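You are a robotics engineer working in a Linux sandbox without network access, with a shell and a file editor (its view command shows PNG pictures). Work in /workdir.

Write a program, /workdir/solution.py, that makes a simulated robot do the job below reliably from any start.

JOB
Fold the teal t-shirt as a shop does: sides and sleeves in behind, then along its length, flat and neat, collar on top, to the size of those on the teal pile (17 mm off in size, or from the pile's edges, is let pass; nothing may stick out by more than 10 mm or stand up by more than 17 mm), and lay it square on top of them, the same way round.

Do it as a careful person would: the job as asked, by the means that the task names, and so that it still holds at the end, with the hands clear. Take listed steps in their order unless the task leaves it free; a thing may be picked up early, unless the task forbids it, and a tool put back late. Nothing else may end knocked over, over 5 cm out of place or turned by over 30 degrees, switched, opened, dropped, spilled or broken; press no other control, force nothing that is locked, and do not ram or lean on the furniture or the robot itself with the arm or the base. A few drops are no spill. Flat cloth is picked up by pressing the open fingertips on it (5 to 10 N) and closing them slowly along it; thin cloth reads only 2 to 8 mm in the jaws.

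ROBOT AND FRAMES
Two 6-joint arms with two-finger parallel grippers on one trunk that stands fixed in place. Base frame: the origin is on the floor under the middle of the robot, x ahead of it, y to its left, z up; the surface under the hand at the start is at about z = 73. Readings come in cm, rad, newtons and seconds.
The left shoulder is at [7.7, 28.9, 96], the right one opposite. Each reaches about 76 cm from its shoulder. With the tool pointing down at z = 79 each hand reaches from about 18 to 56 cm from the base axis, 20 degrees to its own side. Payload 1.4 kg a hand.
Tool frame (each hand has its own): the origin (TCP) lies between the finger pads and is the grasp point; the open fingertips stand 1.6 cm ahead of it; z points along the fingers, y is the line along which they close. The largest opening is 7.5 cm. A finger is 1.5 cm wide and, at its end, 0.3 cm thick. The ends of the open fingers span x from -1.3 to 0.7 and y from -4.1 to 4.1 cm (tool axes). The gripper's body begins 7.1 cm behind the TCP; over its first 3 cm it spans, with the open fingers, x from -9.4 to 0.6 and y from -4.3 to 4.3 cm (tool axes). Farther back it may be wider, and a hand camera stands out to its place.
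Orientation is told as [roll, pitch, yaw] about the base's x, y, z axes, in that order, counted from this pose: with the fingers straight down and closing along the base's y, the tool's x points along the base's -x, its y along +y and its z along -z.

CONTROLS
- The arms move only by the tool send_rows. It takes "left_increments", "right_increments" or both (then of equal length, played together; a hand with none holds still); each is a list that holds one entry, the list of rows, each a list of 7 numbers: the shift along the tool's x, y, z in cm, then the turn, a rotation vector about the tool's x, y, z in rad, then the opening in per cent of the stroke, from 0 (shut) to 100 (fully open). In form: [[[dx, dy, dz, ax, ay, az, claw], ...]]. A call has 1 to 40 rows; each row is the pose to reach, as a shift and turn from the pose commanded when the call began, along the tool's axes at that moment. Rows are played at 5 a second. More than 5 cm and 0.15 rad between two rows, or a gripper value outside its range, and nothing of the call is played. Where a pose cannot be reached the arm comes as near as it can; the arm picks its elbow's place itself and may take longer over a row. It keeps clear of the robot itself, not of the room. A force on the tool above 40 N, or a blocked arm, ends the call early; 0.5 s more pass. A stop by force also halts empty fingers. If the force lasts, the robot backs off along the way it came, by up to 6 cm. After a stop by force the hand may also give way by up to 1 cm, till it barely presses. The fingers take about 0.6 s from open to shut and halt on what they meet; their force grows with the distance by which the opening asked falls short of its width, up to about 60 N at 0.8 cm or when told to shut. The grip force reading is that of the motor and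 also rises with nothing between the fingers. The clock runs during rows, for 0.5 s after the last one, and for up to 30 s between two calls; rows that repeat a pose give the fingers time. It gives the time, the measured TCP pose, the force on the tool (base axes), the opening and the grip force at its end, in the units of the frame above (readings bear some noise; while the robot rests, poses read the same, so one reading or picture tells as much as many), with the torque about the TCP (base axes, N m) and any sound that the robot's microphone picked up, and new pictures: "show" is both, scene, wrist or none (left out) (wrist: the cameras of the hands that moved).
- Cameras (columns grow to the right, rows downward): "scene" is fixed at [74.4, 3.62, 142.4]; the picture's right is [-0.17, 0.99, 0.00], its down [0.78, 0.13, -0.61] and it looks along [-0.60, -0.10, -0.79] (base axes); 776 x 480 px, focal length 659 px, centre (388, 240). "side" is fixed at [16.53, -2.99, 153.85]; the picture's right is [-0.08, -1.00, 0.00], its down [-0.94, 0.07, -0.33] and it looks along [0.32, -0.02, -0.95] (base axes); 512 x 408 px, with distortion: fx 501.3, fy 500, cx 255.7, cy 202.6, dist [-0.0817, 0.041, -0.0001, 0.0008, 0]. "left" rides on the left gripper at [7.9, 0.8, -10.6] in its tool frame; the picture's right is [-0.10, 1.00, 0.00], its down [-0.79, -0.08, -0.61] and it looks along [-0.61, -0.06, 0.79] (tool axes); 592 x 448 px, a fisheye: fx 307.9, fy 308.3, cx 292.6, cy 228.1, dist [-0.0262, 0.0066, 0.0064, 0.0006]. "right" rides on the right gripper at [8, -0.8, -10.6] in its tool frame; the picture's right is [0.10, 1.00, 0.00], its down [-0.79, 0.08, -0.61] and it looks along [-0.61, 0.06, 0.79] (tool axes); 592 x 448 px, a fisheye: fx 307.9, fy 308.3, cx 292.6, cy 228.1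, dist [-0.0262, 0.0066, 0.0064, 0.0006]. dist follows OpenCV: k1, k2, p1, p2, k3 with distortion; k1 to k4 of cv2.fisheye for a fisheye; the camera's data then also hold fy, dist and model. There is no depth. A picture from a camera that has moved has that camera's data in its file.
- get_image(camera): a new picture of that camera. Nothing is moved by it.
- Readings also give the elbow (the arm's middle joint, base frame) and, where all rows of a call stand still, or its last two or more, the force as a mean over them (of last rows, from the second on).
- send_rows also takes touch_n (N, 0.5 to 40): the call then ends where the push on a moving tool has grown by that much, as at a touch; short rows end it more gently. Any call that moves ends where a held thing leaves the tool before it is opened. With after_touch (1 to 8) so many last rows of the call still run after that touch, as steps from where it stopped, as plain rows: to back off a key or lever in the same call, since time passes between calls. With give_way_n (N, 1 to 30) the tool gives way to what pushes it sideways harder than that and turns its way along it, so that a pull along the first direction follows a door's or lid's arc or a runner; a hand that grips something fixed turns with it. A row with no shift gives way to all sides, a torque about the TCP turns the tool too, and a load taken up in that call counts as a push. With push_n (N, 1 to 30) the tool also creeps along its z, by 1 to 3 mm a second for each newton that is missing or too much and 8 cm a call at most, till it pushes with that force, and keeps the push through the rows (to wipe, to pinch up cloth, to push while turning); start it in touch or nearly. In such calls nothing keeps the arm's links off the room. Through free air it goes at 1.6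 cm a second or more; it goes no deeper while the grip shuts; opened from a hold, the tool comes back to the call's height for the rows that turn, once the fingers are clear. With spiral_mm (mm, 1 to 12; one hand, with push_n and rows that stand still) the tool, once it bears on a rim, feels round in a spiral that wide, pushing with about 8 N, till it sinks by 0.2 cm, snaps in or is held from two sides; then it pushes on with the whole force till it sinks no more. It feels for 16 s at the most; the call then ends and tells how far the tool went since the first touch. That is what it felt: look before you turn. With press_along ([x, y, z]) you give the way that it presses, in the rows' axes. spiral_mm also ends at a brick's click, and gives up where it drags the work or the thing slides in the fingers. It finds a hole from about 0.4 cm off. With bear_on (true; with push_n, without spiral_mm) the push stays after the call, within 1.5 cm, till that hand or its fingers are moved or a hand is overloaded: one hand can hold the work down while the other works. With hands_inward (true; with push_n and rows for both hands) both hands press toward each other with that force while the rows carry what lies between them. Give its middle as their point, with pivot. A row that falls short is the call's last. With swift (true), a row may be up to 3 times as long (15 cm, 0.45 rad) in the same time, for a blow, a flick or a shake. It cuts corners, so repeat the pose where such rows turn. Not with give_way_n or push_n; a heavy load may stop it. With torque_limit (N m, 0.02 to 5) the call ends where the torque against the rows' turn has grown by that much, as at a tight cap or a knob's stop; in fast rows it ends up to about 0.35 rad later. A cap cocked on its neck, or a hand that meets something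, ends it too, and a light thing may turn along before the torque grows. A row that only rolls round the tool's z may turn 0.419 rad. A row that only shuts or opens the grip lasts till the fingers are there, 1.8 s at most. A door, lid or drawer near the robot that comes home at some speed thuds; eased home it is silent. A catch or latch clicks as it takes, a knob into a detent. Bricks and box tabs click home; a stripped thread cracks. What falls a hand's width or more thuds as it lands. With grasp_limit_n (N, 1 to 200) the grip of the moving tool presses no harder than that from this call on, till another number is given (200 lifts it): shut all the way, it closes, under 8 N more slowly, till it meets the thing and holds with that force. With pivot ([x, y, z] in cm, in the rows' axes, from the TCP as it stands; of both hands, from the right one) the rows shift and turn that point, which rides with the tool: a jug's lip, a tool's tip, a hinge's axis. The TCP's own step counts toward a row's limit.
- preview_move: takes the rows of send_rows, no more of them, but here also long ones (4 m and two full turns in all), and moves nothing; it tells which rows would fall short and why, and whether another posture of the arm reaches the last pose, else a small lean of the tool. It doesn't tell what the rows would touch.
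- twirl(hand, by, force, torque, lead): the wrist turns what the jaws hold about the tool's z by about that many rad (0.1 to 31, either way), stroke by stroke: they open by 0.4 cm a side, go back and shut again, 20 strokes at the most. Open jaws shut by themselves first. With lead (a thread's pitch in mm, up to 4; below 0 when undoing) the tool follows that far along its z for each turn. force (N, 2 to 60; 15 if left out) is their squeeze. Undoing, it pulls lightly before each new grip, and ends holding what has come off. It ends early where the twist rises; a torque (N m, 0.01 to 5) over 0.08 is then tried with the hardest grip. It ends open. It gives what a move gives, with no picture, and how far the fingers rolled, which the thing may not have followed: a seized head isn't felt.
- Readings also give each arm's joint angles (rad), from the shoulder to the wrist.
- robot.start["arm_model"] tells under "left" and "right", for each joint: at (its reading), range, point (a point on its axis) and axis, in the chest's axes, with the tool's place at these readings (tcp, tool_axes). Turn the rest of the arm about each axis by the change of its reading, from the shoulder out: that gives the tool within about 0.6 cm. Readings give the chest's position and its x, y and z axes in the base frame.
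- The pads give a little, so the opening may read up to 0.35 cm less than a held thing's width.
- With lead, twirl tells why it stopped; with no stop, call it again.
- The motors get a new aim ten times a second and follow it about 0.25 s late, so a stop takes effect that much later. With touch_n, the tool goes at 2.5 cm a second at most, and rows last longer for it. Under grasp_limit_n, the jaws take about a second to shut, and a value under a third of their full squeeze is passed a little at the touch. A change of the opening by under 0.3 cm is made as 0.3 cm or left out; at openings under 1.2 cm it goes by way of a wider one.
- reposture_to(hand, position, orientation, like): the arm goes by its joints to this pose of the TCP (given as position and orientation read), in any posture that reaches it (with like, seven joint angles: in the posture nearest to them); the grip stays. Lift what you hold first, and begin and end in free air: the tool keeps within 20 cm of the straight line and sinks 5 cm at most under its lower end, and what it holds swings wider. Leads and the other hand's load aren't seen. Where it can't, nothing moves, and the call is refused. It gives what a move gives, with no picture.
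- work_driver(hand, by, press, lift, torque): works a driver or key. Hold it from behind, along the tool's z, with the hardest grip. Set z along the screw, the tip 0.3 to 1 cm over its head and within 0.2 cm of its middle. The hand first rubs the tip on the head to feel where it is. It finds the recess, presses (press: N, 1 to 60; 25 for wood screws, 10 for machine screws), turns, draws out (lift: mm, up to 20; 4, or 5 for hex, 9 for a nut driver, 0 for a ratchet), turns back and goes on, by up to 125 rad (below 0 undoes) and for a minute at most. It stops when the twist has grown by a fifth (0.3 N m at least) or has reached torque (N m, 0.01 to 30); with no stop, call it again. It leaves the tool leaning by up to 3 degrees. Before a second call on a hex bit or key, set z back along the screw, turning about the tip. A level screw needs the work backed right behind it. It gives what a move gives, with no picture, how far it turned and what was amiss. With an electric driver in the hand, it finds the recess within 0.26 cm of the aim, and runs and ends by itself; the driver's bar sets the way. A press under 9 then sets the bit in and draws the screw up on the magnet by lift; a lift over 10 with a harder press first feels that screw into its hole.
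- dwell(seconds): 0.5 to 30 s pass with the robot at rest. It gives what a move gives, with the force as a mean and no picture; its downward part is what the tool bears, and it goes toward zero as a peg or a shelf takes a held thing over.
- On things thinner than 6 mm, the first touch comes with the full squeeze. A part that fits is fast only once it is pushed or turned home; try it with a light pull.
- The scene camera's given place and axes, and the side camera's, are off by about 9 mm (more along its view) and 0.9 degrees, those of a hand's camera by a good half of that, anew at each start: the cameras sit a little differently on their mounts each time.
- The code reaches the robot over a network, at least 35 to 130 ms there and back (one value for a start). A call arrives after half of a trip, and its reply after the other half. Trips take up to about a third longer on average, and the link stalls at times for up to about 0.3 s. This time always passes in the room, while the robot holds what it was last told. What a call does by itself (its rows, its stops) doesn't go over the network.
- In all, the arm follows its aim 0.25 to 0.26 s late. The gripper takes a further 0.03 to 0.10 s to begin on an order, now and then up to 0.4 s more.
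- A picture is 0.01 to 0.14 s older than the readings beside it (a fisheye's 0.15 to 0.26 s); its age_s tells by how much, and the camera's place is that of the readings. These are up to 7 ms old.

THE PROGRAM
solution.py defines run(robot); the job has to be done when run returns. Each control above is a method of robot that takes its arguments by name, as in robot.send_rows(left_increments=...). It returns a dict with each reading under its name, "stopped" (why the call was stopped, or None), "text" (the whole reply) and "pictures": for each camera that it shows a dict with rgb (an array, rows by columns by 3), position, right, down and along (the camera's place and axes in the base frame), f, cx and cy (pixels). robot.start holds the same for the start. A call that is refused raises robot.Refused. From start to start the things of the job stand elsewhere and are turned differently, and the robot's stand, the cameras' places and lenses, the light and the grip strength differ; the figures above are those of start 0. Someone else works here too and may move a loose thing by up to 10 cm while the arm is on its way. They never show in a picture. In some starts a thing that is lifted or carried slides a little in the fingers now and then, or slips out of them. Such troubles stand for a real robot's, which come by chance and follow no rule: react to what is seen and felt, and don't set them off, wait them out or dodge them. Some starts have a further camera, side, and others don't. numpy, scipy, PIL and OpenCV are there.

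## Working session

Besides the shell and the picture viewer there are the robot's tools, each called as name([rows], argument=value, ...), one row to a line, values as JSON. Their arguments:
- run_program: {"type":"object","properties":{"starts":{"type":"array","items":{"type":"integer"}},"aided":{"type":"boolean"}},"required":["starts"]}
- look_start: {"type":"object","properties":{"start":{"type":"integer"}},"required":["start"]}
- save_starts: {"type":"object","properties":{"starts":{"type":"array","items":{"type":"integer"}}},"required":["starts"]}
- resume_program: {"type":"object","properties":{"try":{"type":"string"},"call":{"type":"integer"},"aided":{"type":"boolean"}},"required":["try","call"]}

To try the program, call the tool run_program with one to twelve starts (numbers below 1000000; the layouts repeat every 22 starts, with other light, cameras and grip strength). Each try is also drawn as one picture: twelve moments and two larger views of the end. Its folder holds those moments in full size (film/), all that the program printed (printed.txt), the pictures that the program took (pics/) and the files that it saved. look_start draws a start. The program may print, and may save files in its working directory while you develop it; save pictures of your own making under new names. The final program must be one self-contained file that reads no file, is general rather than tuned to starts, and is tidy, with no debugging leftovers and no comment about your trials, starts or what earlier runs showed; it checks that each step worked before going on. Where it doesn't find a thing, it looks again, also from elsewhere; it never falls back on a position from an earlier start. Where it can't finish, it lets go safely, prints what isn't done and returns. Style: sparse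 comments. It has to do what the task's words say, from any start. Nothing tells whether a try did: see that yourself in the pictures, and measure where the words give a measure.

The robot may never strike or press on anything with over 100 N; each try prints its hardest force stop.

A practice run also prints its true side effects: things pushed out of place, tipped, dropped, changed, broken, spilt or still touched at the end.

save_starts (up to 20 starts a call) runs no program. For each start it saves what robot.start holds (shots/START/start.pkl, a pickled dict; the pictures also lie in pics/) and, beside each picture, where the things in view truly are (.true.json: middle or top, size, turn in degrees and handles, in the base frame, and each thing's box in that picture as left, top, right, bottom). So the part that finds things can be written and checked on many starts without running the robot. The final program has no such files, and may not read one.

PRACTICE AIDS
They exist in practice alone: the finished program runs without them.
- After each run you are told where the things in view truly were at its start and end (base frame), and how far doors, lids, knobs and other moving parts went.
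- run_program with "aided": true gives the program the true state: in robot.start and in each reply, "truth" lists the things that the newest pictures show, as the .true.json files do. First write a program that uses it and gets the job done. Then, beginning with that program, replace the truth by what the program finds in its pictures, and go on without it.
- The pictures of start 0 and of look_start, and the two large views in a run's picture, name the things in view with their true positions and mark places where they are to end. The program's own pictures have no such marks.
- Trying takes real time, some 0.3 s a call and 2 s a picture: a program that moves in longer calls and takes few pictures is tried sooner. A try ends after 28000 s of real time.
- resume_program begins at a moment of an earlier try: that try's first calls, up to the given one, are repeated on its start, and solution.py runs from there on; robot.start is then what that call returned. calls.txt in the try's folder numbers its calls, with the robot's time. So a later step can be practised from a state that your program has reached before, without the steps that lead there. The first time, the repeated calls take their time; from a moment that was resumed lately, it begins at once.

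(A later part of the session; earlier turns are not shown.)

```bash
cd /workdir; ls runs | tail -15; for d in runs/031_*; do echo "== $d"; grep -v '^#' $d/log.txt | grep -v -e '^FIT' | cut -c1-200 | tail -22; done
```

```text
030_start25
030_start48
030_start77
031_start0
031_start100
031_start129
031_start149
031_start175
031_start184
031_start207
031_start235
031_start247
031_start25
031_start48
031_start77
== runs/031_start0
  FIT top print [41.51 35.68 80.2 ] -15.1 cpu 0.06
      view [ 0. -0.  0.] [-0. -0.  0.] agree 1.0
      pile true in fit [1.79 2.16] -4.9
PLACED push+1 [-1.87 -1.86] 1.0
STATE push+1 c [-3.4, -2.8, 1.0] corners [[-12.4, 6.4, 1.7], [-13.0, -11.3, 2.0], [6.3, -12.3, -1.1], [6.1, 8.1, 0.6]] neck [7.8, -2.1, 0.1] hem [[5.1, -0.1, 0.4], [4.6, -7.7, 1.0]] top 3.6 pile [0.1,
REL centre [-3.4, -3.2, 1.0] corners [[-12.7, 5.7, 1.7], [-12.6, -12.1, 2.0], [6.7, -12.2, -1.1], [5.7, 8.1, 0.6]] neck [7.7, -2.0, 0.1] hem [[5.0, -0.1, 0.4], [4.8, -7.7, 1.0]] top 3.6
    l [33.93 44.44 82.82] err [-1.07 -0.16 -0.38] [-0.8  2.3  0.6] F [-0.6, -1.5, 1.5] w 0.0 g 41.1
    l [35.1  44.7  83.01] err [ 0.1   0.1  -0.19] [ 0.3 -0.4 -0.3] F [0.5, 0.6, -4.4] w 0.0 g 40.7
    l [31.16 32.09 83.26] err [-0.13 -0.06  0.06] [-0.2  0.2 -1.2] F [7.3, 0.0, -0.9] w 0.0 g 41.5
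    l [31.62 32.06 83.33] err [ 0.33 -0.09  0.13] [-0.1 -1.1  0.6] F [0.0, -0.1, -4.4] w 0.0 g 40.8
    l [41.67 43.05 83.38] err [0.44 0.3  0.18] [ 0.6 -1.3  1. ] F [-8.1, -2.4, 0.5] w 0.0 g 41.1
    l [41.35 42.81 82.98] err [ 0.12  0.06 -0.22] [ 0.2 -0.1 -0.3] F [0.3, -0.2, -4.4] w 0.0 g 41.1
    l [37.14 30.05 83.05] err [-0.37 -0.24 -0.15] [-0.2  0.3 -1. ] F [7.7, 0.3, -1.2] w 0.0 g 41.2
    l [37.78 30.2  83.03] err [ 0.27 -0.1  -0.17] [-0.1 -0.6  0.6] F [-0.3, -0.2, -3.8] w 0.0 g 41.2
    l [37.91 39.07 97.26] err [-0.    0.1   0.06] [0.4 0.  0.1] F [-7.3, -2.5, -3.3] w 0.0 g 41.1
    T [[48.5, 35.5, 77.7], [45.7, 28.3, 78.2], [34.0, 28.4, 75.8], [41.4, 37.0, 78.0]] [50.4, 32.8, 77.3] top 80.6
  FIT top print [41.41 35.75 80.2 ] -15.4 cpu 0.05
      view [0. 0. 0.] [-0. -0.  0.] agree 1.0
      pile true in fit [1.89 2.13] -4.6
PLACED pat [-1.99 -1.82] 0.7
STATE pat c [-3.4, -2.8, 0.9] corners [[-12.5, 6.6, 1.1], [-13.2, -11.7, 0.9], [6.6, -12.2, -1.1], [6.1, 8.1, 0.7]] neck [7.8, -2.1, 0.1] hem [[5.1, -0.1, 0.5], [4.6, -7.8, 1.0]] top 3.4 pile [0.1, 0.
REL centre [-3.4, -3.2, 0.9] corners [[-12.9, 5.8, 1.1], [-12.8, -12.4, 0.9], [7.0, -12.1, -1.1], [5.7, 8.1, 0.7]] neck [7.7, -2.0, 0.1] hem [[5.0, -0.1, 0.5], [4.9, -7.8, 1.0]] top 3.4
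== runs/031_start100
WHOLE True
GRIP -2.1599288844622695 4.457206974249488 (np.float64(-1.2407669291369174), np.float64(-0.09031295876972459), 0.0, np.float64(-0.03644124529950998))
    r [43.67 -4.91 92.82] err [-0.33  0.11 -0.18] [-0.4  0.1 -0.1] F [-10.9, -5.4, -3.7] w 7.5 g 0.1
    l [53.13 32.98 81.6 ] err [-0.33  0.   -0.43] [0.8 0.5 0. ] F [10.1, 4.2, -1.7] w 1.08 g 5.2
    r [43.8  -5.2  92.98] err [-0.2  -0.19 -0.02] [-0.6  0.2  0.5] F [-9.6, -3.9, -3.8] w 7.5 g 0.2
    T [[60.1, 36.2, 76.7], [62.8, 31.1, 75.1], [57.5, 28.8, 74.2], [52.7, 30.3, 77.1]] [63.6, 36.6, 76.7] top 85.5
    l [50.74 40.13 82.15] err [-0.31  0.2  -0.59] [0.6 0.8 0.3] F [7.2, 3.8, -3.8] w 1.08 g 5.4
    r [43.92 -5.04 93.01] err [-0.08 -0.02  0.01] [-0.2  0.1 -0.3] F [-9.9, -4.5, -3.8] w 7.5 g 0.1
    T [[58.1, 43.4, 78.1], [61.2, 37.5, 76.7], [55.9, 35.6, 75.1], [50.9, 36.8, 77.8]] [61.5, 44.2, 77.9] top 86.2
    l [48.84 45.69 83.69] err [-0.17 -0.   -0.22] [0.4 0.5 0. ] F [-5.1, -6.0, -1.5] w 1.08 g 5.2
    r [44.13 -5.03 92.94] err [ 0.13 -0.01 -0.06] [-0.  -0.2 -0.2] F [-9.1, -3.8, -1.2] w 7.5 g 0.0
    T [[55.4, 49.7, 79.1], [59.9, 41.3, 79.3], [54.3, 39.2, 78.4], [49.3, 42.0, 79.9]] [59.1, 49.3, 79.4] top 88.0
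    l [47.42 49.41 83.16] err [-0.25 -0.03 -0.2 ] [ 0.3  0.8 -0.1] F [-7.3, -9.1, -0.1] w 1.08 g 5.0
    r [44.13 -5.03 92.94] err [ 0.13 -0.01 -0.06] [-0.  -0.2 -0.2] F [-7.3, -3.0, -4.2] w 7.5 g 0.1
    T [[54.0, 53.1, 78.5], [59.1, 44.4, 79.1], [53.4, 42.1, 78.9], [48.3, 45.5, 79.8]] [57.9, 52.3, 79.1] top 87.6
    l [46.97 51.72 79.07] err [0.07 0.13 0.07] [0.  0.3 0.1] F [-6.8, -8.2, 2.1] w 1.08 g 5.2
    r [43.95 -5.05 93.01] err [-0.05 -0.03  0.01] [-0.2 -0.   0.1] F [-3.8, 0.0, -2.4] w 7.5 g 0.0
    T [[54.6, 53.6, 77.3], [59.0, 45.5, 78.7], [53.3, 43.4, 77.7], [48.0, 46.7, 77.6]] [58.4, 53.3, 77.3] top 83.6
    l [45.62 54.11 87.34] err [-0.28 -0.31 -0.66] [-1.1  1.3  0.1] F [-0.7, 0.4, -3.8] w 2.51 g 0.0
    l [43.31 43.76 97.45] err [ 0.1  -0.51  0.36] [-0.6 -0.8 -0.3] F [1.1, -0.2, -3.6] w 0.0 g 38.1
    T [[55.0, 53.6, 77.3], [59.0, 45.4, 78.7], [53.3, 43.4, 77.7], [48.0, 46.6, 77.6]] [58.7, 53.3, 77.3] top 82.1
STATE wrecked c [-0.4, -1.3, 1.7] corners [[7.2, 10.6, 0.8], [-10.4, 6.5, 0.6], [-8.4, -11.1, 2.5], [10.6, -9.4, 0.9]] neck [9.5, 3.3, 0.1] hem [[6.1, 4.8, 0.1], [7.2, -4.2, 1.5]] top 4.9 pile [-0.2, 
== runs/031_start129
      view [ 0. -0.  0.] [ 0.  0. -0.] agree 1.0
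      pile true in fit [ 3.21 -2.72] -1.9
PLACED side-1 [-3.58  3.35] -4.0
STATE side-1 c [-3.8, 2.7, 0.4] corners [[7.0, 8.7, 0.1], [-9.3, 14.4, -1.1], [-14.9, -4.2, 0.9], [1.8, -10.9, -0.3]] neck [7.0, 3.3, 1.3] hem [[5.9, 0.4, 0.9], [3.9, -3.5, 1.3]] top 4.1 pile [0.3, 0.
REL centre [-4.2, 2.0, 0.4] corners [[6.5, 8.1, 0.1], [-9.8, 13.6, -1.1], [-15.2, -5.1, 0.9], [1.7, -11.5, -0.3]] neck [6.7, 2.7, 1.3] hem [[5.5, -0.2, 0.9], [3.7, -4.1, 1.3]] top 4.1
no posture
    l [17.92 50.83 82.85] err [-0.73 -0.86 -0.35] [-1.5  1.5  1.1] F [-0.2, 0.8, 2.6] w 0.0 g 35.9
    l [18.78 51.96 83.11] err [ 0.14  0.28 -0.09] [ 0.9 -0.5 -0.4] F [0.4, -1.1, -4.0] w 0.0 g 35.5
    l [24.37 39.99 82.85] err [-0.14 -0.09 -0.35] [-0.4 -0.2 -1.4] F [-6.4, -2.3, 0.2] w 0.0 g 35.8
    l [24.85 40.12 83.07] err [ 0.34  0.04 -0.13] [ 0.7 -1.3  0.5] F [-0.7, -0.3, -3.6] w 0.0 g 36.0
    l [24.75 54.88 82.98] err [ 0.3   0.26 -0.22] [ 1.  -1.2  1. ] F [-5.6, -5.8, -0.7] w 0.0 g 36.1
    l [24.58 54.81 83.  ] err [ 0.13  0.19 -0.2 ] [ 0.6 -0.7 -0.5] F [-0.4, -0.7, -4.0] w 0.0 g 35.4
    l [30.04 42.92 83.37] err [-0.28 -0.1   0.17] [ 0.   0.5 -1.5] F [7.0, 3.9, 0.2] w 0.0 g 35.5
    l [30.57 43.01 83.13] err [ 0.26 -0.01 -0.07] [ 0.4 -0.9  0.6] F [-0.4, 0.0, -4.7] w 0.0 g 35.3
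    l [28.68 45.63 97.56] err [-0.12  0.02  0.36] [ 0.5 -0.9 -0.2] F [-0.4, -1.0, -5.1] w 0.0 g 35.0
    T [[38.8, 52.0, 78.1], [39.0, 47.7, 78.5], [33.3, 43.0, 78.3], [24.7, 54.1, 74.9]] [38.3, 55.1, 78.5] top 80.4
  FIT top print [29.66 49.98 80.2 ] 30.5 cpu 0.06
      view [-0.  0.  0.] [ 0.  0. -0.] agree 1.0
      pile true in fit [ 3.36 -2.65] -0.5
PLACED pat [-3.67  3.37] -5.3
STATE pat c [-3.9, 2.7, 0.3] corners [[4.2, 13.8, -4.0], [-9.3, 14.3, -1.4], [-14.7, -5.0, 0.3], [4.9, -9.0, 2.2]] neck [7.0, 3.3, 1.3] hem [[5.9, 0.4, 0.9], [3.8, -3.4, 1.3]] top 3.2 pile [0.3, 0.6] 
REL centre [-4.3, 2.0, 0.3] corners [[3.7, 13.2, -4.0], [-9.9, 13.5, -1.4], [-14.9, -5.8, 0.3], [4.8, -9.6, 2.2]] neck [6.7, 2.7, 1.3] hem [[5.5, -0.2, 0.9], [3.6, -4.0, 1.3]] top 3.2
== runs/031_start149
WHOLE True
GRIP -1.9582065885924038 3.777410297222633 (np.float64(-0.6864159697874362), np.float64(-0.39833010560212495), 0.0, np.float64(-0.01804019704651927))
    r [41.08  0.24 92.88] err [ 0.    0.24 -0.12] [-0.1 -0.3 -0.4] F [-7.9, -6.3, -4.7] w 7.52 g 0.0
    l [34.08 42.42 81.74] err [-0.35 -0.42 -0.22] [-0.5  0.3 -0. ] F [0.5, -1.2, -4.3] w 0.92 g 10.5
    r [41.   -0.18 93.15] err [-0.08 -0.18  0.15] [-0.6  0.1  0.1] F [-6.7, -4.6, -3.8] w 7.52 g 0.1
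    T [[41.7, 37.2, 78.9], [40.9, 35.9, 75.4], [34.9, 35.7, 74.1], [34.4, 40.4, 77.0]] [44.3, 38.1, 77.6] top 86.0
    l [36.49 49.47 82.59] err [-0.2  -0.14 -0.08] [-0.2 -0.  -0.1] F [-5.1, -5.9, 0.7] w 0.92 g 9.7
    r [41.11 -0.09 93.07] err [ 0.03 -0.09  0.07] [-0.3 -0.2  0. ] F [5.2, 4.3, 4.0] w 7.52 g 0.1
    T [[44.5, 44.4, 80.1], [43.9, 43.4, 76.1], [38.0, 43.0, 74.4], [37.1, 47.5, 77.8]] [46.9, 45.7, 79.0] top 87.2
    l [38.48 54.87 83.49] err [-0.34 -0.37 -0.38] [-0.5  0.6 -0. ] F [-6.2, -6.9, -0.5] w 0.88 g 10.2
    r [41.04 -0.09 93.02] err [-0.04 -0.09  0.02] [-0.3  0.  -0. ] F [4.5, 4.6, 2.7] w 7.52 g 0.1
    T [[45.9, 48.7, 81.7], [44.7, 46.0, 78.8], [38.8, 45.9, 77.3], [38.5, 51.3, 79.6]] [48.4, 49.6, 80.2] top 88.3
    l [39.98 58.8  83.01] err [-0.24 -0.12 -0.3 ] [-0.   0.4  0.1] F [-5.6, -8.1, -1.0] w 0.88 g 9.9
    r [41.08 -0.06 93.02] err [-0.   -0.06  0.02] [-0.2 -0.1 -0. ] F [4.2, 4.2, 3.8] w 7.52 g 0.0
    T [[47.2, 52.2, 81.5], [46.2, 49.4, 78.7], [40.1, 49.6, 78.0], [40.2, 55.4, 78.9]] [49.7, 52.7, 79.8] top 87.8
    l [40.82 60.53 78.97] err [-0.2  -0.49 -0.03] [-0.6  0.4 -0.2] F [-6.6, -8.9, 1.6] w 0.92 g 10.6
    r [40.96 -0.15 92.66] err [-0.12 -0.15 -0.34] [-0.4  0.2 -0. ] F [5.5, 4.2, 2.9] w 7.52 g 0.0
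    T [[47.8, 53.6, 78.9], [46.4, 49.8, 78.1], [40.2, 49.8, 78.0], [40.4, 55.8, 77.7]] [49.4, 53.2, 77.3] top 83.8
    l [42.13 63.92 87.57] err [ 0.05  0.1  -0.43] [ 0.1 -0.   0.1] F [9.3, 11.0, 1.6] w 2.52 g 0.0
    l [33.08 58.19 97.18] err [-0.44 -0.35  0.09] [-0.3 -0.1  0.2] F [1.2, 3.4, 0.3] w 0.0 g 39.7
    T [[48.9, 55.0, 78.6], [46.4, 49.7, 78.0], [40.2, 49.8, 78.0], [40.6, 56.2, 77.6]] [51.7, 54.8, 77.7] top 83.2
STATE wrecked c [-0.7, -0.3, 1.4] corners [[-10.2, 7.6, 1.3], [-7.9, -10.0, 2.9], [7.9, -11.1, 0.2], [8.4, 10.6, -0.9]] neck [10.2, 3.0, 0.5] hem [[7.5, 2.2, 1.4], [7.1, -3.7, 0.8]] top 6.0 pile [0.5,
== runs/031_start175
WHOLE True
GRIP -2.1702967924455603 4.351663511614624 (0.0, 0.0, 0.0, 0.0)
    r [44.13 -4.72 92.55] err [ 0.13  0.14 -0.45] [-0.5 -0.1 -0.8] F [-9.8, -4.1, -3.8] w 7.49 g 0.1
    l [37.93 34.85 81.71] err [-0.47 -0.12 -0.31] [-0.2  0.9  0.2] F [0.3, -0.4, -2.6] w 1.48 g 9.5
    r [44.01 -5.   92.8 ] err [ 0.01 -0.14 -0.2 ] [-0.6  0.1  0.3] F [-3.2, -1.0, -4.2] w 7.49 g 0.1
    T [[44.9, 30.8, 80.6], [44.2, 22.5, 73.9], [35.7, 21.8, 74.5], [37.6, 34.0, 80.8]] [47.1, 28.2, 75.5] top 87.2
    l [40.69 41.67 82.9 ] err [-0.25  0.02  0.16] [ 0.1  0.2 -0.2] F [-8.8, -5.6, -0.1] w 1.48 g 8.4
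    r [44.06 -5.01 92.81] err [ 0.06 -0.15 -0.19] [-0.5  0.2 -0.1] F [5.8, 2.6, 1.2] w 7.49 g 0.0
    T [[48.0, 37.8, 82.2], [48.4, 30.1, 74.0], [39.9, 28.9, 74.5], [40.5, 40.8, 81.9]] [50.9, 35.8, 77.1] top 88.7
    l [42.76 47.24 83.87] err [-0.3  -0.07 -0.04] [-0.3  0.6  0. ] F [-7.2, -6.2, -1.3] w 1.48 g 9.6
    r [43.99 -4.93 92.86] err [-0.01 -0.07 -0.14] [-0.4  0.2 -0.3] F [8.5, 5.7, 2.8] w 7.49 g 0.0
    T [[49.9, 43.4, 83.4], [50.1, 33.9, 76.1], [42.3, 34.1, 74.5], [42.6, 46.3, 82.8]] [52.7, 41.1, 78.6] top 89.8
    l [43.93 50.7  83.22] err [-0.51 -0.3  -0.1 ] [-0.3  1.   0.2] F [-9.5, -7.0, 0.0] w 1.48 g 9.4
    r [44.04 -4.9  92.66] err [ 0.04 -0.04 -0.34] [-0.3  0.1 -0.2] F [10.9, 5.4, 3.3] w 7.49 g 0.1
    T [[51.2, 47.1, 82.6], [49.9, 34.9, 77.6], [42.4, 36.6, 75.1], [43.8, 49.7, 82.1]] [53.4, 43.1, 78.6] top 89.2
    l [44.65 52.65 79.02] err [-0.57 -0.46  0.02] [-0.7  1.  -0.3] F [-8.5, -7.6, 2.0] w 1.48 g 9.3
    r [44.05 -4.89 92.84] err [ 0.05 -0.03 -0.16] [-0.2 -0.1 -0.2] F [5.9, 4.2, -0.3] w 7.49 g 0.1
    T [[51.6, 48.5, 78.5], [49.9, 35.4, 77.9], [42.2, 36.6, 75.8], [44.5, 51.4, 78.0]] [54.0, 43.3, 77.3] top 85.0
    l [45.93 55.88 87.47] err [-0.34 -0.03 -0.53] [-0.4  0.7  0.4] F [11.2, 9.0, 0.7] w 2.48 g 0.3
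    l [37.32 49.53 97.11] err [-0.41 -0.45  0.02] [-0.5  0.6  0.6] F [6.4, 5.4, 2.1] w 0.94 g 58.8
    T [[43.5, 49.7, 92.5], [45.4, 45.3, 77.6], [41.7, 43.4, 77.2], [36.6, 49.2, 95.4]] [44.7, 49.8, 87.5] top 102.3
STATE wrecked c [-6.7, -1.8, 12.0] corners [[-14.1, 3.9, 20.0], [-14.7, -6.5, 4.8], [3.7, -7.7, 0.2], [1.1, 3.8, 20.5]] neck [-1.5, 2.3, 10.3] hem [[-2.6, 1.8, 15.3], [0.7, -1.7, 0.4]] top 25.1 pile [
== runs/031_start184
  FIT top print [38.84 32.54 80.2 ] 13.6 cpu 0.05
      view [-0. -0.  0.] [ 0. -0. -0.] agree 1.0
      pile true in fit [ 0.22 -1.02] -13.6
PLACED side+1 [-0.72  3.25] 2.1
STATE side+1 c [-1.8, 1.7, 1.1] corners [[6.6, 12.5, -2.7], [-11.2, 11.1, 1.1], [-11.1, -7.8, 1.9], [9.8, -7.5, 1.1]] neck [10.3, 2.7, 0.1] hem [[6.1, 5.1, 1.0], [5.8, -2.5, 0.9]] top 4.0 pile [0.8, 1
REL centre [-2.6, -0.1, 1.1] corners [[4.3, 11.8, -2.7], [-13.2, 8.0, 1.1], [-10.5, -10.7, 1.9], [10.2, -7.6, 1.1]] neck [9.3, 2.6, 0.1] hem [[4.8, 4.4, 1.0], [5.5, -3.2, 0.9]] top 4.0
    l [27.21 37.68 83.11] err [-0.89 -0.5  -0.09] [-1.   2.1  0.5] F [1.1, -1.8, 1.5] w 0.0 g 42.6
    l [28.43 38.22 83.15] err [ 0.33  0.04 -0.05] [ 0.  -0.8 -0.5] F [1.2, -1.3, -4.6] w 0.0 g 42.6
    l [30.15 25.31 83.07] err [-0.16 -0.06 -0.13] [-0.2  0.3 -1.2] F [-7.0, 0.9, -0.3] w 0.0 g 42.4
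    l [30.49 25.28 83.19] err [ 0.17 -0.09 -0.01] [-0.2 -0.8  0.7] F [-0.8, -0.8, -4.2] w 0.0 g 42.5
    l [34.53 39.23 83.13] err [ 0.02 -0.06 -0.07] [ 0.2 -0.5  1.1] F [-7.8, -2.1, -0.4] w 0.0 g 42.5
    l [34.72 39.45 83.14] err [ 0.21  0.17 -0.06] [ 0.2 -0.5 -0. ] F [0.2, -1.1, -4.7] w 0.0 g 42.6
    l [36.55 26.35 83.08] err [-0.17 -0.13 -0.12] [-0.2  0.2 -1.2] F [-8.7, 0.7, -0.2] w 0.0 g 42.4
    l [36.95 26.39 83.14] err [ 0.23 -0.09 -0.06] [-0.2 -0.6  0.4] F [0.1, -0.8, -4.5] w 0.0 g 41.9
    l [33.82 29.7  97.48] err [-0.01  0.26  0.31] [ 0.7 -0.5 -0.3] F [1.9, -1.2, -3.5] w 0.0 g 42.2
    T [[44.1, 36.0, 78.1], [44.8, 28.4, 78.1], [39.5, 28.4, 78.4], [37.7, 40.5, 77.1]] [48.6, 34.3, 77.3] top 80.9
  FIT top print [38.87 32.69 80.2 ] 14.0 cpu 0.06
      view [-0. -0.  0.] [ 0. -0. -0.] agree 1.0
      pile true in fit [ 0.15 -1.17] -14.0
PLACED pat [-0.68  3.39] 2.5
STATE pat c [-1.8, 1.7, 1.0] corners [[11.3, 8.4, 0.3], [-11.2, 11.1, 0.1], [-11.4, -7.6, 1.8], [9.3, -8.1, 0.5]] neck [10.3, 2.8, 0.1] hem [[6.1, 5.1, 0.9], [5.8, -2.5, 0.9]] top 3.7 pile [0.8, 1.4] 
REL centre [-2.6, -0.1, 1.0] corners [[9.5, 8.3, 0.3], [-13.2, 8.0, 0.1], [-10.8, -10.6, 1.8], [9.7, -8.3, 0.5]] neck [9.3, 2.7, 0.1] hem [[4.8, 4.4, 0.9], [5.5, -3.2, 0.9]] top 3.7
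== runs/031_start207
WHOLE True
GRIP -2.062422857294292 5.169817767504813 (np.float64(-0.459335832080797), np.float64(0.1727651880336232), 0.0, np.float64(-0.01895859255716309))
    r [30.28 -8.4  92.64] err [-0.48 -0.44 -0.36] [-0.7  0.7 -0.8] F [-5.6, -4.4, -2.7] w 7.5 g 0.0
    l [30.03 30.67 81.98] err [ 0.15 -0.17 -0.16] [-0.5 -0.3  0.5] F [-5.6, -3.1, 0.0] w 0.96 g 7.0
    r [30.71 -8.06 92.69] err [-0.06 -0.1  -0.31] [-0.3  0.1  0.1] F [-5.8, -4.8, -2.2] w 7.5 g 0.1
    T [[37.6, 29.8, 76.1], [38.3, 26.3, 74.5], [33.5, 27.6, 74.2], [29.7, 28.5, 77.7]] [41.4, 29.0, 74.5] top 85.5
    l [29.33 37.93 82.95] err [ 0.1  -0.12  0.08] [-0.7 -0.4  0.2] F [-5.6, -4.1, 0.0] w 0.96 g 6.0
    r [30.77 -7.96 92.85] err [ 0.01  0.   -0.15] [-0.1 -0.   0.1] F [-2.6, -2.1, -3.9] w 7.5 g 0.0
    T [[36.8, 35.6, 77.6], [37.6, 33.1, 74.8], [32.7, 34.4, 75.1], [28.9, 35.5, 79.0]] [41.2, 35.2, 75.9] top 86.4
    l [28.91 43.93 83.91] err [ 0.22 -0.15 -0.05] [-0.7 -0.4  0.5] F [-5.8, -5.6, -0.6] w 0.96 g 6.7
    r [30.66 -8.04 92.93] err [-0.1  -0.08 -0.07] [-0.2  0.3  0. ] F [0.8, 0.8, -3.7] w 7.5 g 0.0
    T [[36.3, 40.8, 79.1], [37.2, 36.2, 78.0], [32.3, 38.0, 78.3], [28.4, 40.9, 80.8]] [40.7, 39.9, 77.3] top 87.3
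    l [28.47 47.9  83.15] err [ 0.13 -0.06 -0.17] [-0.8 -0.1  0. ] F [-4.6, -6.5, 1.1] w 0.96 g 7.1
    r [30.69 -7.98 92.99] err [-0.07 -0.02 -0.01] [-0.1  0.2  0.1] F [0.1, 0.0, -3.3] w 7.5 g 0.1
    T [[35.6, 44.5, 78.4], [36.6, 39.7, 78.2], [31.7, 41.7, 77.9], [27.9, 44.8, 80.3]] [40.2, 43.2, 77.3] top 86.5
    l [28.14 49.69 79.29] err [-0.   -0.51  0.29] [-1.3  0.2  0.4] F [-4.4, -7.1, 2.2] w 0.96 g 7.4
    r [30.75 -7.97 93.  ] err [-0.01 -0.01  0.  ] [-0.1  0.1  0. ] F [2.8, 0.8, -0.6] w 7.5 g 0.0
    T [[35.5, 45.3, 78.0], [36.5, 40.4, 78.2], [31.5, 42.5, 77.6], [27.8, 46.3, 78.6]] [40.2, 43.8, 77.4] top 82.7
    l [27.75 53.13 88.09] err [-0.12 -0.06  0.09] [ 1.2 -0.9 -0. ] F [6.2, 7.3, 1.3] w 2.49 g 0.1
    l [26.78 43.4  97.36] err [-0.09 -0.29  0.27] [-0.2 -0.7  0. ] F [4.4, 3.1, 3.0] w 0.0 g 38.4
    T [[36.0, 46.6, 78.0], [36.5, 40.5, 78.2], [31.6, 42.5, 77.6], [28.6, 47.3, 78.6]] [40.3, 47.4, 77.4] top 83.6
STATE wrecked c [-1.9, 1.5, 1.4] corners [[7.9, 11.6, -1.4], [-9.8, 10.5, 1.9], [-10.6, -6.9, 4.4], [7.5, -9.1, 2.2]] neck [9.8, 2.5, 0.2] hem [[5.4, 2.1, 0.8], [5.4, -4.0, 1.0]] top 6.4 pile [0.1, 0.
== runs/031_start235
      dv [ 0.   0.6  0.7  1.3 -0.   0.1 -0.  -0.  -0.   0.   0.1 -2.7 -3.   0.5]
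      neck err [0.17 0.07] corners [[39.1, -0.3], [37.4, -7.1], [30.7, -10.0], [31.5, 2.8]]
  FIT top print [54.32 19.33 76.  ] 16.9 cpu 0.05
      view [-0. -0.  0.] [ 0. -0. -0.] agree 1.0
      pile true in fit [ 1.64 23.71] -7.9
Traceback (most recent call last):
  File "solution.py", line 1129, in run
    try: globals().get('experiment', _run0)(robot)
         ~~~~~~~~~~~~~~~~~~~~~~~~~~~~~~~~~~^^^^^^^
  File "solution.py", line 1174, in experiment
    J = Job(robot); J.do()
                    ~~~~^^
  File "solution.py", line 1045, in do
    if self.step():
       ~~~~~~~~~^^
  File "solution.py", line 1037, in step
    self.tow(*self.take(self.bring_beside(shirt)))
              ~~~~~~~~~^^^^^^^^^^^^^^^^^^^^^^^^^^
  File "solution.py", line 986, in take
    raise Impasse('the fingers do not get hold of both halves of the folded shirt')
<run_path>.Impasse: the fingers do not get hold of both halves of the folded shirt

== runs/031_start247
    self.fold_side(shirt, 'left')
    ~~~~~~~~~~~~~~^^^^^^^^^^^^^^^
  File "solution.py", line 776, in fold_side
    higher = self.pinch({h: (jaws(h), -g * S.v, R[h]) for h in HANDS}, gap, 7)
  File "solution.py", line 752, in pinch
    self.hands.play({h: [Step(at(h, gap * (1 - k), drift * k, higher[h] / 2), spots[h][2], gap * (1 - k), push)
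    ~~~~~~~~~~~~~~~^^^^^^^^^^^^^^^^^^^^^^^^^^^^^^^^^^^^^^^^^^^^^^^^^^^^^^^^^^^^^^^^^^^^^^^^^^^^^^^^^^^^^^^^^^^^
                         for k in ks] for h in spots}, grasp_limit_n=GRIP)
                         ^^^^^^^^^^^^^^^^^^^^^^^^^^^^^^^^^^^^^^^^^^^^^^^^^
  File "solution.py", line 297, in play
    reply = self.send({h: path[done:done + 40] for h, path in paths.items()}, options)
  File "solution.py", line 1081, in _send
    r = _send0(self, paths, options); DBG['n'] += 1; DBG['last'] = r; tag = _caller(); _note(r)
  File "solution.py", line 284, in send
    reply = self.robot.send_rows(**{h + '_increments': [r.tolist()] for h, r in rows.items()}, **options)
           ~~~~~~~~~~~~^^
Refused: the controller broke the call off; the robot may have moved

== runs/031_start25
  FIT top print [31.17 29.89 80.2 ] 13.1 cpu 0.06
      view [ 0. -0.  0.] [-0. -0. -0.] agree 0.67
      pile true in fit [1.19 1.47] -3.1
PLACED push-1 [-0.93 -2.97] -2.3
STATE push-1 c [-2.4, -2.6, 1.3] corners [[7.9, 5.9, 2.2], [-11.5, 6.7, 1.4], [-11.3, -11.7, 1.2], [8.4, -11.7, 1.5]] neck [9.1, -1.4, 0.1] hem [[6.9, 0.6, 1.0], [5.1, -4.1, 0.9]] top 3.9 pile [0.3, -
REL centre [-2.8, -2.1, 1.3] corners [[7.8, 5.9, 2.2], [-11.6, 7.5, 1.4], [-12.1, -10.9, 1.2], [7.7, -11.7, 1.5]] neck [8.8, -1.4, 0.1] hem [[6.6, 0.7, 1.0], [4.7, -4.0, 0.9]] top 3.9
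    l [21.25 34.13 83.27] err [-0.81 -0.33  0.07] [-1.1  2.2  0.7] F [0.4, -0.8, 2.8] w 0.0 g 42.5
    l [22.52 34.53 83.09] err [ 0.46  0.07 -0.11] [-0.  -1.2 -0.3] F [-0.5, -0.3, -4.0] w 0.0 g 41.3
    l [23.25 21.76 83.03] err [-0.06  0.23 -0.17] [-0.1 -0.3 -1.7] F [-5.4, 0.9, 1.1] w 0.0 g 41.0
    l [23.68 21.45 83.15] err [ 0.38 -0.07 -0.05] [-0.1 -1.1  0.5] F [-0.3, 0.8, -3.7] w 0.0 g 41.8
    l [28.21 35.   83.3 ] err [-0.31 -0.09  0.1 ] [-0.1  0.1  1.4] F [7.8, -0.1, 0.0] w 0.0 g 41.5
    l [28.91 35.21 83.32] err [0.38 0.12 0.12] [ 0.2 -1.  -0.2] F [0.0, 0.5, -4.9] w 0.0 g 41.4
    l [29.65 22.06 83.14] err [-0.13 -0.09 -0.06] [-0.5  0.3 -1.4] F [-5.3, 1.7, -1.0] w 0.0 g 41.3
    l [30.11 21.97 83.29] err [ 0.34 -0.18  0.09] [-0.3 -1.   0.3] F [-0.4, 0.1, -3.8] w 0.0 g 41.3
    l [28.77 31.65 96.81] err [-0.04  0.16 -0.15] [0.3 0.4 0.2] F [-5.8, -1.7, -2.2] w 0.0 g 41.6
    T [[38.4, 33.4, 78.3], [37.3, 28.5, 78.0], [31.9, 24.2, 78.5], [24.2, 33.2, 78.0]] [40.9, 31.6, 77.3] top 80.6
  FIT top print [31.18 29.83 80.2 ] 11.4 cpu 0.04
      view [0. 0. 0.] [-0. -0. -0.] agree 0.83
      pile true in fit [1.15 1.57] -1.4
PLACED pat [-0.95 -3.03] -4.0
STATE pat c [-2.4, -2.5, 1.1] corners [[8.2, 6.1, 1.9], [-11.5, 6.8, 1.0], [-11.7, -11.7, 0.5], [8.5, -11.8, 1.4]] neck [9.1, -1.5, 0.1] hem [[6.9, 0.6, 1.1], [5.1, -4.1, 0.8]] top 3.4 pile [0.3, -0.3
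REL centre [-2.8, -2.0, 1.1] corners [[8.2, 6.1, 1.9], [-11.6, 7.6, 1.0], [-12.4, -10.9, 0.5], [7.8, -11.7, 1.4]] neck [8.8, -1.5, 0.1] hem [[6.6, 0.7, 1.1], [4.7, -4.0, 0.8]] top 3.4
== runs/031_start48
      dv [ 0.   0.9  1.7  1.6 -0.1 -0.1  0.   0.   0.   0.  -0.1 -1.8 -1.   0.6]
      neck err [-0.28  0.3 ] corners [[40.3, 1.9], [41.5, -3.3], [34.2, -0.2], [32.4, 3.9]]
  FIT top print [48.21 36.23 76.  ] 19.6 cpu 0.07
      view [0. 0. 0.] [ 0. -0. -0.] agree 1.0
      pile true in fit [ 0.44 25.4 ] -1.6
Traceback (most recent call last):
  File "solution.py", line 1129, in run
    try: globals().get('experiment', _run0)(robot)
         ~~~~~~~~~~~~~~~~~~~~~~~~~~~~~~~~~~^^^^^^^
  File "solution.py", line 1174, in experiment
    J = Job(robot); J.do()
                    ~~~~^^
  File "solution.py", line 1045, in do
    if self.step():
       ~~~~~~~~~^^
  File "solution.py", line 1037, in step
    self.tow(*self.take(self.bring_beside(shirt)))
              ~~~~~~~~~^^^^^^^^^^^^^^^^^^^^^^^^^^
  File "solution.py", line 986, in take
    raise Impasse('the fingers do not get hold of both halves of the folded shirt')
<run_path>.Impasse: the fingers do not get hold of both halves of the folded shirt

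== runs/031_start77
WHOLE True
GRIP -2.0886147120753034 4.047614181940813 (np.float64(-1.1537408299674756), np.float64(-0.02676917792069624), 0.0, np.float64(-0.048037803618754926))
    r [44.2  -4.61 93.01] err [0.2  0.09 0.01] [ 0.1 -0.5 -0.8] F [-8.1, -5.1, -4.0] w 7.49 g 0.1
    l [55.33 32.71 81.59] err [-0.15 -0.06 -0.35] [-0.2  0.6  0.4] F [11.7, 3.7, -2.1] w 1.28 g 7.2
    r [43.98 -4.85 93.16] err [-0.02 -0.15  0.16] [-0.2 -0.2  0.4] F [-11.0, -6.3, -3.1] w 7.49 g 0.0
    T [[63.9, 33.5, 76.6], [64.1, 29.6, 75.3], [57.4, 27.5, 74.6], [55.2, 29.6, 77.9]] [65.0, 34.5, 75.2] top 84.4
    l [53.4  39.89 82.4 ] err [-0.07  0.12 -0.27] [0.6 0.4 0. ] F [5.4, 2.6, -4.4] w 1.28 g 7.2
    r [43.9  -4.66 93.08] err [-0.1   0.04  0.08] [-0.2 -0.   0.3] F [-6.0, -2.8, 0.2] w 7.49 g 0.2
    T [[62.7, 39.4, 78.8], [62.5, 35.7, 76.4], [55.8, 34.6, 75.2], [53.6, 36.6, 78.7]] [63.8, 40.2, 77.3] top 85.5
    l [51.59 45.65 83.49] err [-0.21 -0.03 -0.37] [-0.3  0.6  0.2] F [-5.1, -5.7, -1.4] w 1.28 g 6.9
    r [44.03 -4.78 92.78] err [ 0.03 -0.08 -0.22] [-0.3  0.2 -0.1] F [-2.6, -1.6, 0.8] w 7.49 g 0.0
    T [[60.9, 45.6, 79.6], [61.7, 39.9, 78.9], [54.6, 38.0, 78.6], [52.1, 41.8, 80.4]] [61.8, 46.2, 78.2] top 86.8
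    l [50.62 49.47 83.38] err [-0.08 -0.1  -0.01] [ 0.3  0.2 -0.2] F [-8.6, -9.4, -0.1] w 1.28 g 7.2
    r [44.05 -4.83 92.84] err [ 0.05 -0.13 -0.16] [-0.2  0.2 -0.2] F [7.1, 5.3, 3.5] w 7.49 g 0.1
    T [[59.6, 49.3, 79.2], [60.9, 43.7, 79.3], [53.8, 41.9, 79.2], [51.4, 45.4, 80.4]] [60.7, 49.7, 78.1] top 86.8
    l [50.09 51.65 79.26] err [ 0.02 -0.13  0.26] [-0.6 -0.2 -0. ] F [-7.5, -10.8, 2.8] w 1.28 g 7.7
    r [43.99 -4.65 92.84] err [-0.01  0.05 -0.16] [-0.1  0.1  0. ] F [9.0, 5.1, 2.6] w 7.49 g 0.1
    T [[59.9, 50.2, 78.4], [60.6, 44.9, 78.5], [53.4, 43.2, 78.4], [50.9, 47.0, 77.6]] [60.7, 49.7, 77.3] top 82.8
    l [49.32 54.74 87.85] err [ 0.07  0.07 -0.15] [ 0.5 -0.2 -0.1] F [0.1, 0.9, -3.0] w 2.5 g 0.1
    l [44.69 44.41 96.94] err [-0.04 -0.4  -0.02] [-0.3 -0.3 -0.4] F [-0.2, -0.7, -5.2] w 0.0 g 36.6
    T [[60.2, 52.8, 77.9], [60.5, 45.0, 78.7], [53.3, 43.6, 78.4], [50.8, 50.7, 79.2]] [60.8, 55.1, 77.3] top 83.8
STATE wrecked c [-1.2, 0.9, 1.3] corners [[6.2, 13.1, -4.1], [-10.6, 9.0, 1.9], [-7.8, -9.3, 2.4], [6.0, -11.7, 0.3]] neck [9.1, 5.5, 0.1] hem [[7.9, 3.5, 0.7], [6.1, -4.1, 1.5]] top 6.6 pile [-0.6, -
```

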